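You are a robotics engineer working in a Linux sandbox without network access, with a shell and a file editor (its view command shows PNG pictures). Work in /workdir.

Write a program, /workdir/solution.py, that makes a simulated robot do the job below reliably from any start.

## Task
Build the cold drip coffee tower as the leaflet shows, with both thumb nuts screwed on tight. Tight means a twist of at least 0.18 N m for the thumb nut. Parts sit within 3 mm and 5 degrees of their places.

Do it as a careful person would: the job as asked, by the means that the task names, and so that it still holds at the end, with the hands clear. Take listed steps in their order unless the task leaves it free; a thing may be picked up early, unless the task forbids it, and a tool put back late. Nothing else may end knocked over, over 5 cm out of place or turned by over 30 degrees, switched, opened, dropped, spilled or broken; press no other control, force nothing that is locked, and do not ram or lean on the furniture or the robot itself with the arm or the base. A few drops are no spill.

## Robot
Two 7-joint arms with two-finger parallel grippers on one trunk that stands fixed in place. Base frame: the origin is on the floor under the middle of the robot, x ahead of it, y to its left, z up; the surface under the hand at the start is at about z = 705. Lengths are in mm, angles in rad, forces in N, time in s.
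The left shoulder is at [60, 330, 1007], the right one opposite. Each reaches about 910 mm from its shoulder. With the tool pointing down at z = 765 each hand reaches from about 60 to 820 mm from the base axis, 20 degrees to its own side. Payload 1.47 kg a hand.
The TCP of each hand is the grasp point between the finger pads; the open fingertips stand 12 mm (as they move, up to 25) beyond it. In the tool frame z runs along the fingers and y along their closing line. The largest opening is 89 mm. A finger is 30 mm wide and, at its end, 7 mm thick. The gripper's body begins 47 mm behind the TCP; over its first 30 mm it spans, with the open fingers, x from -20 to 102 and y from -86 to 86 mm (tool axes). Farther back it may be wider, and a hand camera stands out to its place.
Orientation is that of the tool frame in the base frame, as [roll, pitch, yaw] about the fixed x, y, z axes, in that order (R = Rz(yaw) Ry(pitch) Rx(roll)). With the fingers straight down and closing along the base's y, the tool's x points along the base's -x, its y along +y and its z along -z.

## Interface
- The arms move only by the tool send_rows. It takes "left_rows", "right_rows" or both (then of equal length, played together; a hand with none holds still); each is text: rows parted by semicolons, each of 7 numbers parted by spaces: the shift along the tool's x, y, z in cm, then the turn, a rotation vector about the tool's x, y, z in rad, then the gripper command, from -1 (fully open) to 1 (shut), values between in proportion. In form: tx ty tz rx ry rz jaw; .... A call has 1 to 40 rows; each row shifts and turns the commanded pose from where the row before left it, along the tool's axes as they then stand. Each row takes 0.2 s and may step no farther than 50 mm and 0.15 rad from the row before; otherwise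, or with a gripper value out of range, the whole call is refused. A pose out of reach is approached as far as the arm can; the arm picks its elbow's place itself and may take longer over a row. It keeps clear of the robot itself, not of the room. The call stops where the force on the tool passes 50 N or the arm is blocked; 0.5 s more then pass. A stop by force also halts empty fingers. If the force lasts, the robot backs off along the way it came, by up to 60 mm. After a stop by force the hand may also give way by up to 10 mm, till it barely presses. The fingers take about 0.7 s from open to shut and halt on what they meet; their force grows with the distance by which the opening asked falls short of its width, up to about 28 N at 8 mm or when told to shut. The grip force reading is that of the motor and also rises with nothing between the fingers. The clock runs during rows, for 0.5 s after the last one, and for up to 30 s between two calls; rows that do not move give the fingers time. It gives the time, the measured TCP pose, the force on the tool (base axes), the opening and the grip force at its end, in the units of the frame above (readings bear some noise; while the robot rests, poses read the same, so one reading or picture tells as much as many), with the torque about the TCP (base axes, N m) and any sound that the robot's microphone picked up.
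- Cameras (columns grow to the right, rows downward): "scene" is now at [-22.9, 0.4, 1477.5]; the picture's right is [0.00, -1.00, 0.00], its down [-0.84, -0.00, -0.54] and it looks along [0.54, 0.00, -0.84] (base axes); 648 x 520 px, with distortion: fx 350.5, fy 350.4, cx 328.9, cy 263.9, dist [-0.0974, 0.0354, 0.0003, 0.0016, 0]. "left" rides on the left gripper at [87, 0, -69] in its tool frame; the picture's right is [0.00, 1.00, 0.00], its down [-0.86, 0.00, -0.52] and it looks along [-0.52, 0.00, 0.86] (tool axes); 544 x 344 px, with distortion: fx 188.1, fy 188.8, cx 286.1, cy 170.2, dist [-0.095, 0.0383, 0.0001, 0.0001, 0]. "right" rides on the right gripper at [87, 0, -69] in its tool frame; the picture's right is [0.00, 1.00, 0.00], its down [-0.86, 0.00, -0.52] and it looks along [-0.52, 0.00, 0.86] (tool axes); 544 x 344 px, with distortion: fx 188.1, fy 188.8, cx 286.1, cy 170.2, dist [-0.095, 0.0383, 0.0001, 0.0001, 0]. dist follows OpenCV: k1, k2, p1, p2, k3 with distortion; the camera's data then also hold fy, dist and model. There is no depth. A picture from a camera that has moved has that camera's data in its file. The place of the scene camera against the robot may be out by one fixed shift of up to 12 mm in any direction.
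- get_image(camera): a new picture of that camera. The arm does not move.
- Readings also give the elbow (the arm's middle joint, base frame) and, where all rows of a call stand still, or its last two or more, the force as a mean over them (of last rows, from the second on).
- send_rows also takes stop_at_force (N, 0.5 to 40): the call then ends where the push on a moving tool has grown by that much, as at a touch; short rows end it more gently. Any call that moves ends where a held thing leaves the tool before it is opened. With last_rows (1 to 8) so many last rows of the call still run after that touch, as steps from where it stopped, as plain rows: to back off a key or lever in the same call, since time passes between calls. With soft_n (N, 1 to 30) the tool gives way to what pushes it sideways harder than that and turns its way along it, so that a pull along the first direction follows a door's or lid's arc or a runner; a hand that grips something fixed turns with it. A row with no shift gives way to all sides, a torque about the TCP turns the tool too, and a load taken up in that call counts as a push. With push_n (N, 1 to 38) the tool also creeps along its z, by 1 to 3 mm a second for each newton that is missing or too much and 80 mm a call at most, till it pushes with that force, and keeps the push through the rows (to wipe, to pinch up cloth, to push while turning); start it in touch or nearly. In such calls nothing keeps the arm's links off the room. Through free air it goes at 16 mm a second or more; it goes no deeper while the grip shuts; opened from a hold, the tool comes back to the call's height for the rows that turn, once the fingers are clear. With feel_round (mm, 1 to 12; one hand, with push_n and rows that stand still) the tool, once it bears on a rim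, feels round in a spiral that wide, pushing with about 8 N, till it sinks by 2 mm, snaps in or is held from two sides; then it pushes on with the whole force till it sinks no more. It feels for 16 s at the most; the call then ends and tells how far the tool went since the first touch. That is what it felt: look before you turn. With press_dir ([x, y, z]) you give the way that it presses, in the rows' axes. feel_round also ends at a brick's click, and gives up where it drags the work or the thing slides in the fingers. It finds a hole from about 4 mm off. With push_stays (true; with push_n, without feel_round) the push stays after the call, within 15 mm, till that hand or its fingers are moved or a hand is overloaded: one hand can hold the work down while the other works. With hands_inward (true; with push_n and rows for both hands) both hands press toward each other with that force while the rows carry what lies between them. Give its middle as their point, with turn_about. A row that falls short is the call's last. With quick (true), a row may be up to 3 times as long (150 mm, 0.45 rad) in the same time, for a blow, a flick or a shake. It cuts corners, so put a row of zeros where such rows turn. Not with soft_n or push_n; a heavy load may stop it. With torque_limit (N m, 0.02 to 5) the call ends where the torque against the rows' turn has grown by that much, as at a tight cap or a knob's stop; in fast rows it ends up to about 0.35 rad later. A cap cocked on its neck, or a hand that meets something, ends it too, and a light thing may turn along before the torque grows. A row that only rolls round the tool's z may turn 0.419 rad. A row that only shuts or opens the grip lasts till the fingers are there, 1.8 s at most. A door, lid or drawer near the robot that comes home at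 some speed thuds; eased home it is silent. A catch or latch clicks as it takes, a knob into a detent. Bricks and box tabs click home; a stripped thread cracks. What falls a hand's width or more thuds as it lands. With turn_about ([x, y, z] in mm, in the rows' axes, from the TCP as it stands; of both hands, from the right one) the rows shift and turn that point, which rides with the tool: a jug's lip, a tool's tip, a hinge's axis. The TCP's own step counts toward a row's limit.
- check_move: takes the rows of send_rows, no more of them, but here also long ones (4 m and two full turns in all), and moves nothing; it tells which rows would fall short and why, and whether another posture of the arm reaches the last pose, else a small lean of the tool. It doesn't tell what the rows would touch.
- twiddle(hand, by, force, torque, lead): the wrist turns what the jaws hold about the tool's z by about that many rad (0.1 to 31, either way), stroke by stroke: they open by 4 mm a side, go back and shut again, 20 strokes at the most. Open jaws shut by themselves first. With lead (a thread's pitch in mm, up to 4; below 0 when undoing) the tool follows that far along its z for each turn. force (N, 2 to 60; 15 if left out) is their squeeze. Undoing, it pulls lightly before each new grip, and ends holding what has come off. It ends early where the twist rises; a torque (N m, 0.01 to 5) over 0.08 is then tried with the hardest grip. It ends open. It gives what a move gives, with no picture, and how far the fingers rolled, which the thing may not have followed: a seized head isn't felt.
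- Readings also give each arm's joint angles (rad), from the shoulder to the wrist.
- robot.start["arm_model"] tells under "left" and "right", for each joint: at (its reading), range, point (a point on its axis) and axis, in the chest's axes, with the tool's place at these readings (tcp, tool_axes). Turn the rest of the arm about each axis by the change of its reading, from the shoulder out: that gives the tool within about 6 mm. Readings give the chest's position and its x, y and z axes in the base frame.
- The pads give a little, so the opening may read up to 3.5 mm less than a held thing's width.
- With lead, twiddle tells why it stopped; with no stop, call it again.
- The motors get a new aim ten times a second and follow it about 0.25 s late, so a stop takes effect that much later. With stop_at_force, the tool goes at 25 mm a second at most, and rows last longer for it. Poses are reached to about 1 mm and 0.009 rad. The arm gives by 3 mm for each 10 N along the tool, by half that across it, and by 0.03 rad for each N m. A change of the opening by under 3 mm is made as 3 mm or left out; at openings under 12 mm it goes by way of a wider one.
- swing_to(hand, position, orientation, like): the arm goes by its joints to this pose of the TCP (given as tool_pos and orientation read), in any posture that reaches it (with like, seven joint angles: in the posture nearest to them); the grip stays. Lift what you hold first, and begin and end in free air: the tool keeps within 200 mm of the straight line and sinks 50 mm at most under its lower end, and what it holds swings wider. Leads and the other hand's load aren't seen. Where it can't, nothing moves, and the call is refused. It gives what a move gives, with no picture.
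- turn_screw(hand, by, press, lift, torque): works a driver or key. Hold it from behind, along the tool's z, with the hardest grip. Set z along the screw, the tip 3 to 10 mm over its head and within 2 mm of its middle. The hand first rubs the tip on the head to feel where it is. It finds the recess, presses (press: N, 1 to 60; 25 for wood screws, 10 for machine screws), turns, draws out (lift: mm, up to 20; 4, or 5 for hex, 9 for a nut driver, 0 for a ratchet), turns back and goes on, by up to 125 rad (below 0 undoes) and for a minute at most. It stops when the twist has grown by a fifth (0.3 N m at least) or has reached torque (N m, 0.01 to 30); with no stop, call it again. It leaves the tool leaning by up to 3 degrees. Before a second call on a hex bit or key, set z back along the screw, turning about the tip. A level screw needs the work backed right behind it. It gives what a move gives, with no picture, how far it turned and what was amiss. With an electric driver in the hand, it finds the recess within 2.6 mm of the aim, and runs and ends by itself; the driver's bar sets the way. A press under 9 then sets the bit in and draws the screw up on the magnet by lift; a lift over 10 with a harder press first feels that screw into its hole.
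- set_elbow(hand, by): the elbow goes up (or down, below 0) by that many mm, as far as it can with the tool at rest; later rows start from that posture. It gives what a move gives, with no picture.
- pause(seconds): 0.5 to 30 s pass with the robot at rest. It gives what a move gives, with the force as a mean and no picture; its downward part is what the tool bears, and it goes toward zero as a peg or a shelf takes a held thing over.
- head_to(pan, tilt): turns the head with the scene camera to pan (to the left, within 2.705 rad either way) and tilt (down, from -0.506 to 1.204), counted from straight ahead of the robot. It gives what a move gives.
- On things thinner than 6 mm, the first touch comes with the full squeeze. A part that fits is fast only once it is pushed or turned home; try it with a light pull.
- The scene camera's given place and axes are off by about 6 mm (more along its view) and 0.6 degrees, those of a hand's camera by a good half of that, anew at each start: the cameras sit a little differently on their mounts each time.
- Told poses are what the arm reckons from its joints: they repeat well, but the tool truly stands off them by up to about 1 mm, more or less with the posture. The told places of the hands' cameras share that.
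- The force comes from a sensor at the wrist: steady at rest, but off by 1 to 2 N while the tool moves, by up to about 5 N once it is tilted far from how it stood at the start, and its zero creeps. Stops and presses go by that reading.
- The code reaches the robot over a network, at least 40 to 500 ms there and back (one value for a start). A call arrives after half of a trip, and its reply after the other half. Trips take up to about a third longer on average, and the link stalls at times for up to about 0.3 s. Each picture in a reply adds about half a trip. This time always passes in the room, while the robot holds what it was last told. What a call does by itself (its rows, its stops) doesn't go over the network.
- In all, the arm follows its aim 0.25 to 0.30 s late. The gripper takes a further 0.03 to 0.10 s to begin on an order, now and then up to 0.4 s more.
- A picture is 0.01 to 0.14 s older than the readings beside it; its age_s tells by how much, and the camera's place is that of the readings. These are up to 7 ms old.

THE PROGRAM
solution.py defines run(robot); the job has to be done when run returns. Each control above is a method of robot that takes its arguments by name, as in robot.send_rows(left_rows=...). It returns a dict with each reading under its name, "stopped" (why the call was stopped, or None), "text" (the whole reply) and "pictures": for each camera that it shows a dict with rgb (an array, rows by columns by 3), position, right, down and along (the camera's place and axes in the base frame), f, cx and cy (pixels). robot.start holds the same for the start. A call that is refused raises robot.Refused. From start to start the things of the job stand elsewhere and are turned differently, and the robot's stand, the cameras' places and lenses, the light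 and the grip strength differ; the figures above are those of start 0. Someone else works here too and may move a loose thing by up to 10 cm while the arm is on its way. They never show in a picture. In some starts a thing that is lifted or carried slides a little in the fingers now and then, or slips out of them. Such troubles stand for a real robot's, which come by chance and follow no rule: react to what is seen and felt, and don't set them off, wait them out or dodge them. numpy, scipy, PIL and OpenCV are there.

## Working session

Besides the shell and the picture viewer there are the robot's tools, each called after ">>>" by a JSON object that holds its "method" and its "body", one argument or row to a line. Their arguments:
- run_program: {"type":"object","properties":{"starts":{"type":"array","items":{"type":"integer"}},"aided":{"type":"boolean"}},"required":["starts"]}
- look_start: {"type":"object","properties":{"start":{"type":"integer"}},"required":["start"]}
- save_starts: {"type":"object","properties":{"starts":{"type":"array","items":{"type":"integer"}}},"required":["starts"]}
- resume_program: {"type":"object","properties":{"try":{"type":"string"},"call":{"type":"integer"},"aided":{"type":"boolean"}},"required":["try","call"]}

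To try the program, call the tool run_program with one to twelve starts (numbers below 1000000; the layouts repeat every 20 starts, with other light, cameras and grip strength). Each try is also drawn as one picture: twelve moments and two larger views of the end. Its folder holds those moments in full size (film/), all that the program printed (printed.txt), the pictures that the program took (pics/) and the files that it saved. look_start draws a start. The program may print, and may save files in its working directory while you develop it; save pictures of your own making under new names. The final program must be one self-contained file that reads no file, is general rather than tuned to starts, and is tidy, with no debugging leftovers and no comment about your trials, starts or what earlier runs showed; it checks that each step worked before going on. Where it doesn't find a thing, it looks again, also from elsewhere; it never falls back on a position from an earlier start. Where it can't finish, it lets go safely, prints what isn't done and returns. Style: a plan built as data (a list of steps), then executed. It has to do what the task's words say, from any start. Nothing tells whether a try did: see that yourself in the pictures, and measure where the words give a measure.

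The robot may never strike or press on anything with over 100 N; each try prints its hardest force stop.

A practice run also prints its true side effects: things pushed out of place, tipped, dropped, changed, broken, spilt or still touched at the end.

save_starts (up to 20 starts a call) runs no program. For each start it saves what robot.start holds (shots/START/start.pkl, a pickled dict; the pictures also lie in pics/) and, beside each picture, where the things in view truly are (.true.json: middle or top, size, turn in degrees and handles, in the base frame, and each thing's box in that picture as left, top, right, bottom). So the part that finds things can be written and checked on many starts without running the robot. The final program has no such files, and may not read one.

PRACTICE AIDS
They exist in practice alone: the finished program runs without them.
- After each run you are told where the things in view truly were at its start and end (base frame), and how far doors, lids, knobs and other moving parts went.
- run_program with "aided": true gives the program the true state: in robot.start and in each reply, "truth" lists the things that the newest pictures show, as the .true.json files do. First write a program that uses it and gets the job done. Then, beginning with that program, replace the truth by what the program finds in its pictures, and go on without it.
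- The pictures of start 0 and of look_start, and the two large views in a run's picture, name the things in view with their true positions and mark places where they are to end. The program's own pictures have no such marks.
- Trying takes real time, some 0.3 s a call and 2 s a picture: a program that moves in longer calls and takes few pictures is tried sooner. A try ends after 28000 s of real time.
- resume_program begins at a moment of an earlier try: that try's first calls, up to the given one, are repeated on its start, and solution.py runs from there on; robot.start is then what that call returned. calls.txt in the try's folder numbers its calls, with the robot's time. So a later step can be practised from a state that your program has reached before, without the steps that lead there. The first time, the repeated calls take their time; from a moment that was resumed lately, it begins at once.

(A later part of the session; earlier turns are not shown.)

View /workdir/runs/047_start276/film.png

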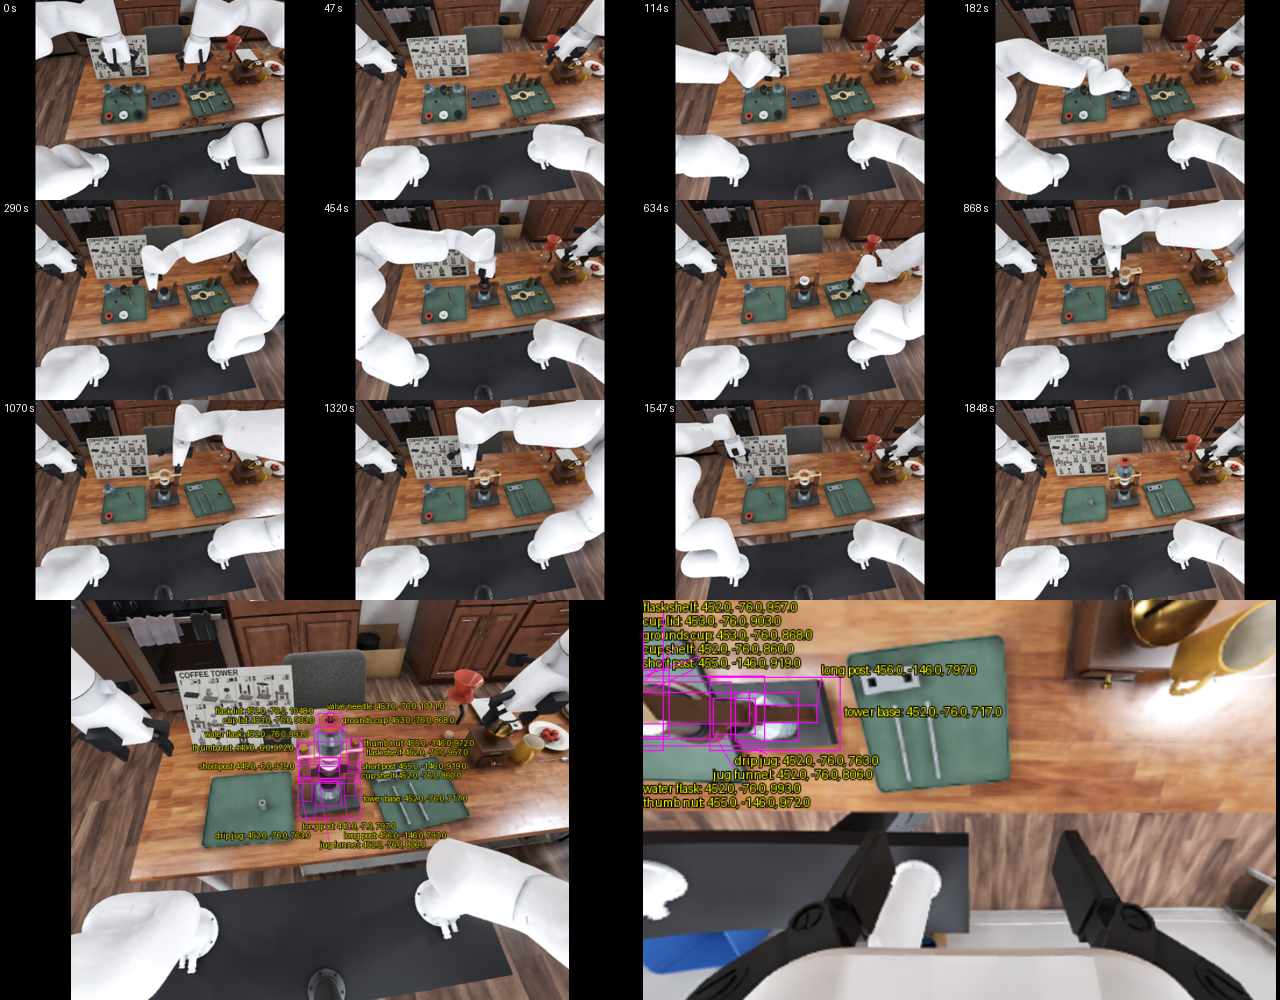

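```bash
cd /workdir && grep -n -i -E "thud|stopped|force" runs/047_start276/calls.txt | head -20; wc -l runs/047_start276/calls.txt; head -5 runs/047_start276/calls.txt | cut -c1-200; grep -n -E "0\.18|torque" solution.py | head -30; sed -n 1,40p solution.py
```

```text
959 runs/047_start276/calls.txt
1 3.6 s swing_to
2 7.0 s swing_to
3 7.3 s get_image
4 17.1 s send_rows
5 17.4 s get_image
780:        return "torque" in (self.send([np.r_[np.zeros(5), by / count]] * count + [np.zeros(6)], **options) or "")
1513:            hard = arm.roll(heading + 1.3, 0.25, torque_limit=0.08)
1527:        arm.roll(2.0, 0.1, push_n=5, torque_limit=0.1)
1528:        for limit in (0.25, 0.25, 0.22, 0.2, 0.185):       # a weak grip slips before the highest
1530:            if arm.roll(1.0, 0.08, torque_limit=limit):
1550:                shows = seated.score > 0.18
"""Builds the cold drip coffee tower of the leaflet.

Every part has a shape model. The hand cameras are calibrated on the tower's base; after that a
part is found by fitting its model's edges to pictures: where it lies, how it sits in the fingers
and where it has been put. PLAN lists the leaflet's steps; run() works through them.
Lengths are in mm, angles in rad, forces in N.
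"""
from collections import Counter
from contextlib import suppress
from copy import copy
from dataclasses import dataclass, field
from functools import cache, partial
from itertools import chain, product

import cv2
import numpy as np
from scipy.optimize import least_squares
from scipy.spatial.transform import Rotation

UP = np.array([0.0, 0.0, 1.0])
DEG = np.pi / 180
TABLE = 705.0


class Trouble(Exception):
    """A step cannot be finished."""


class Setback(Trouble):
    """A step has to be begun again."""


class OutOfReach(Setback):
    """An arm does not get to where it is sent."""


# ---------------------------------------------------------------- poses

def turn(vector):
    return Rotation.from_rotvec(np.array(vector, float)).as_matrix()
```

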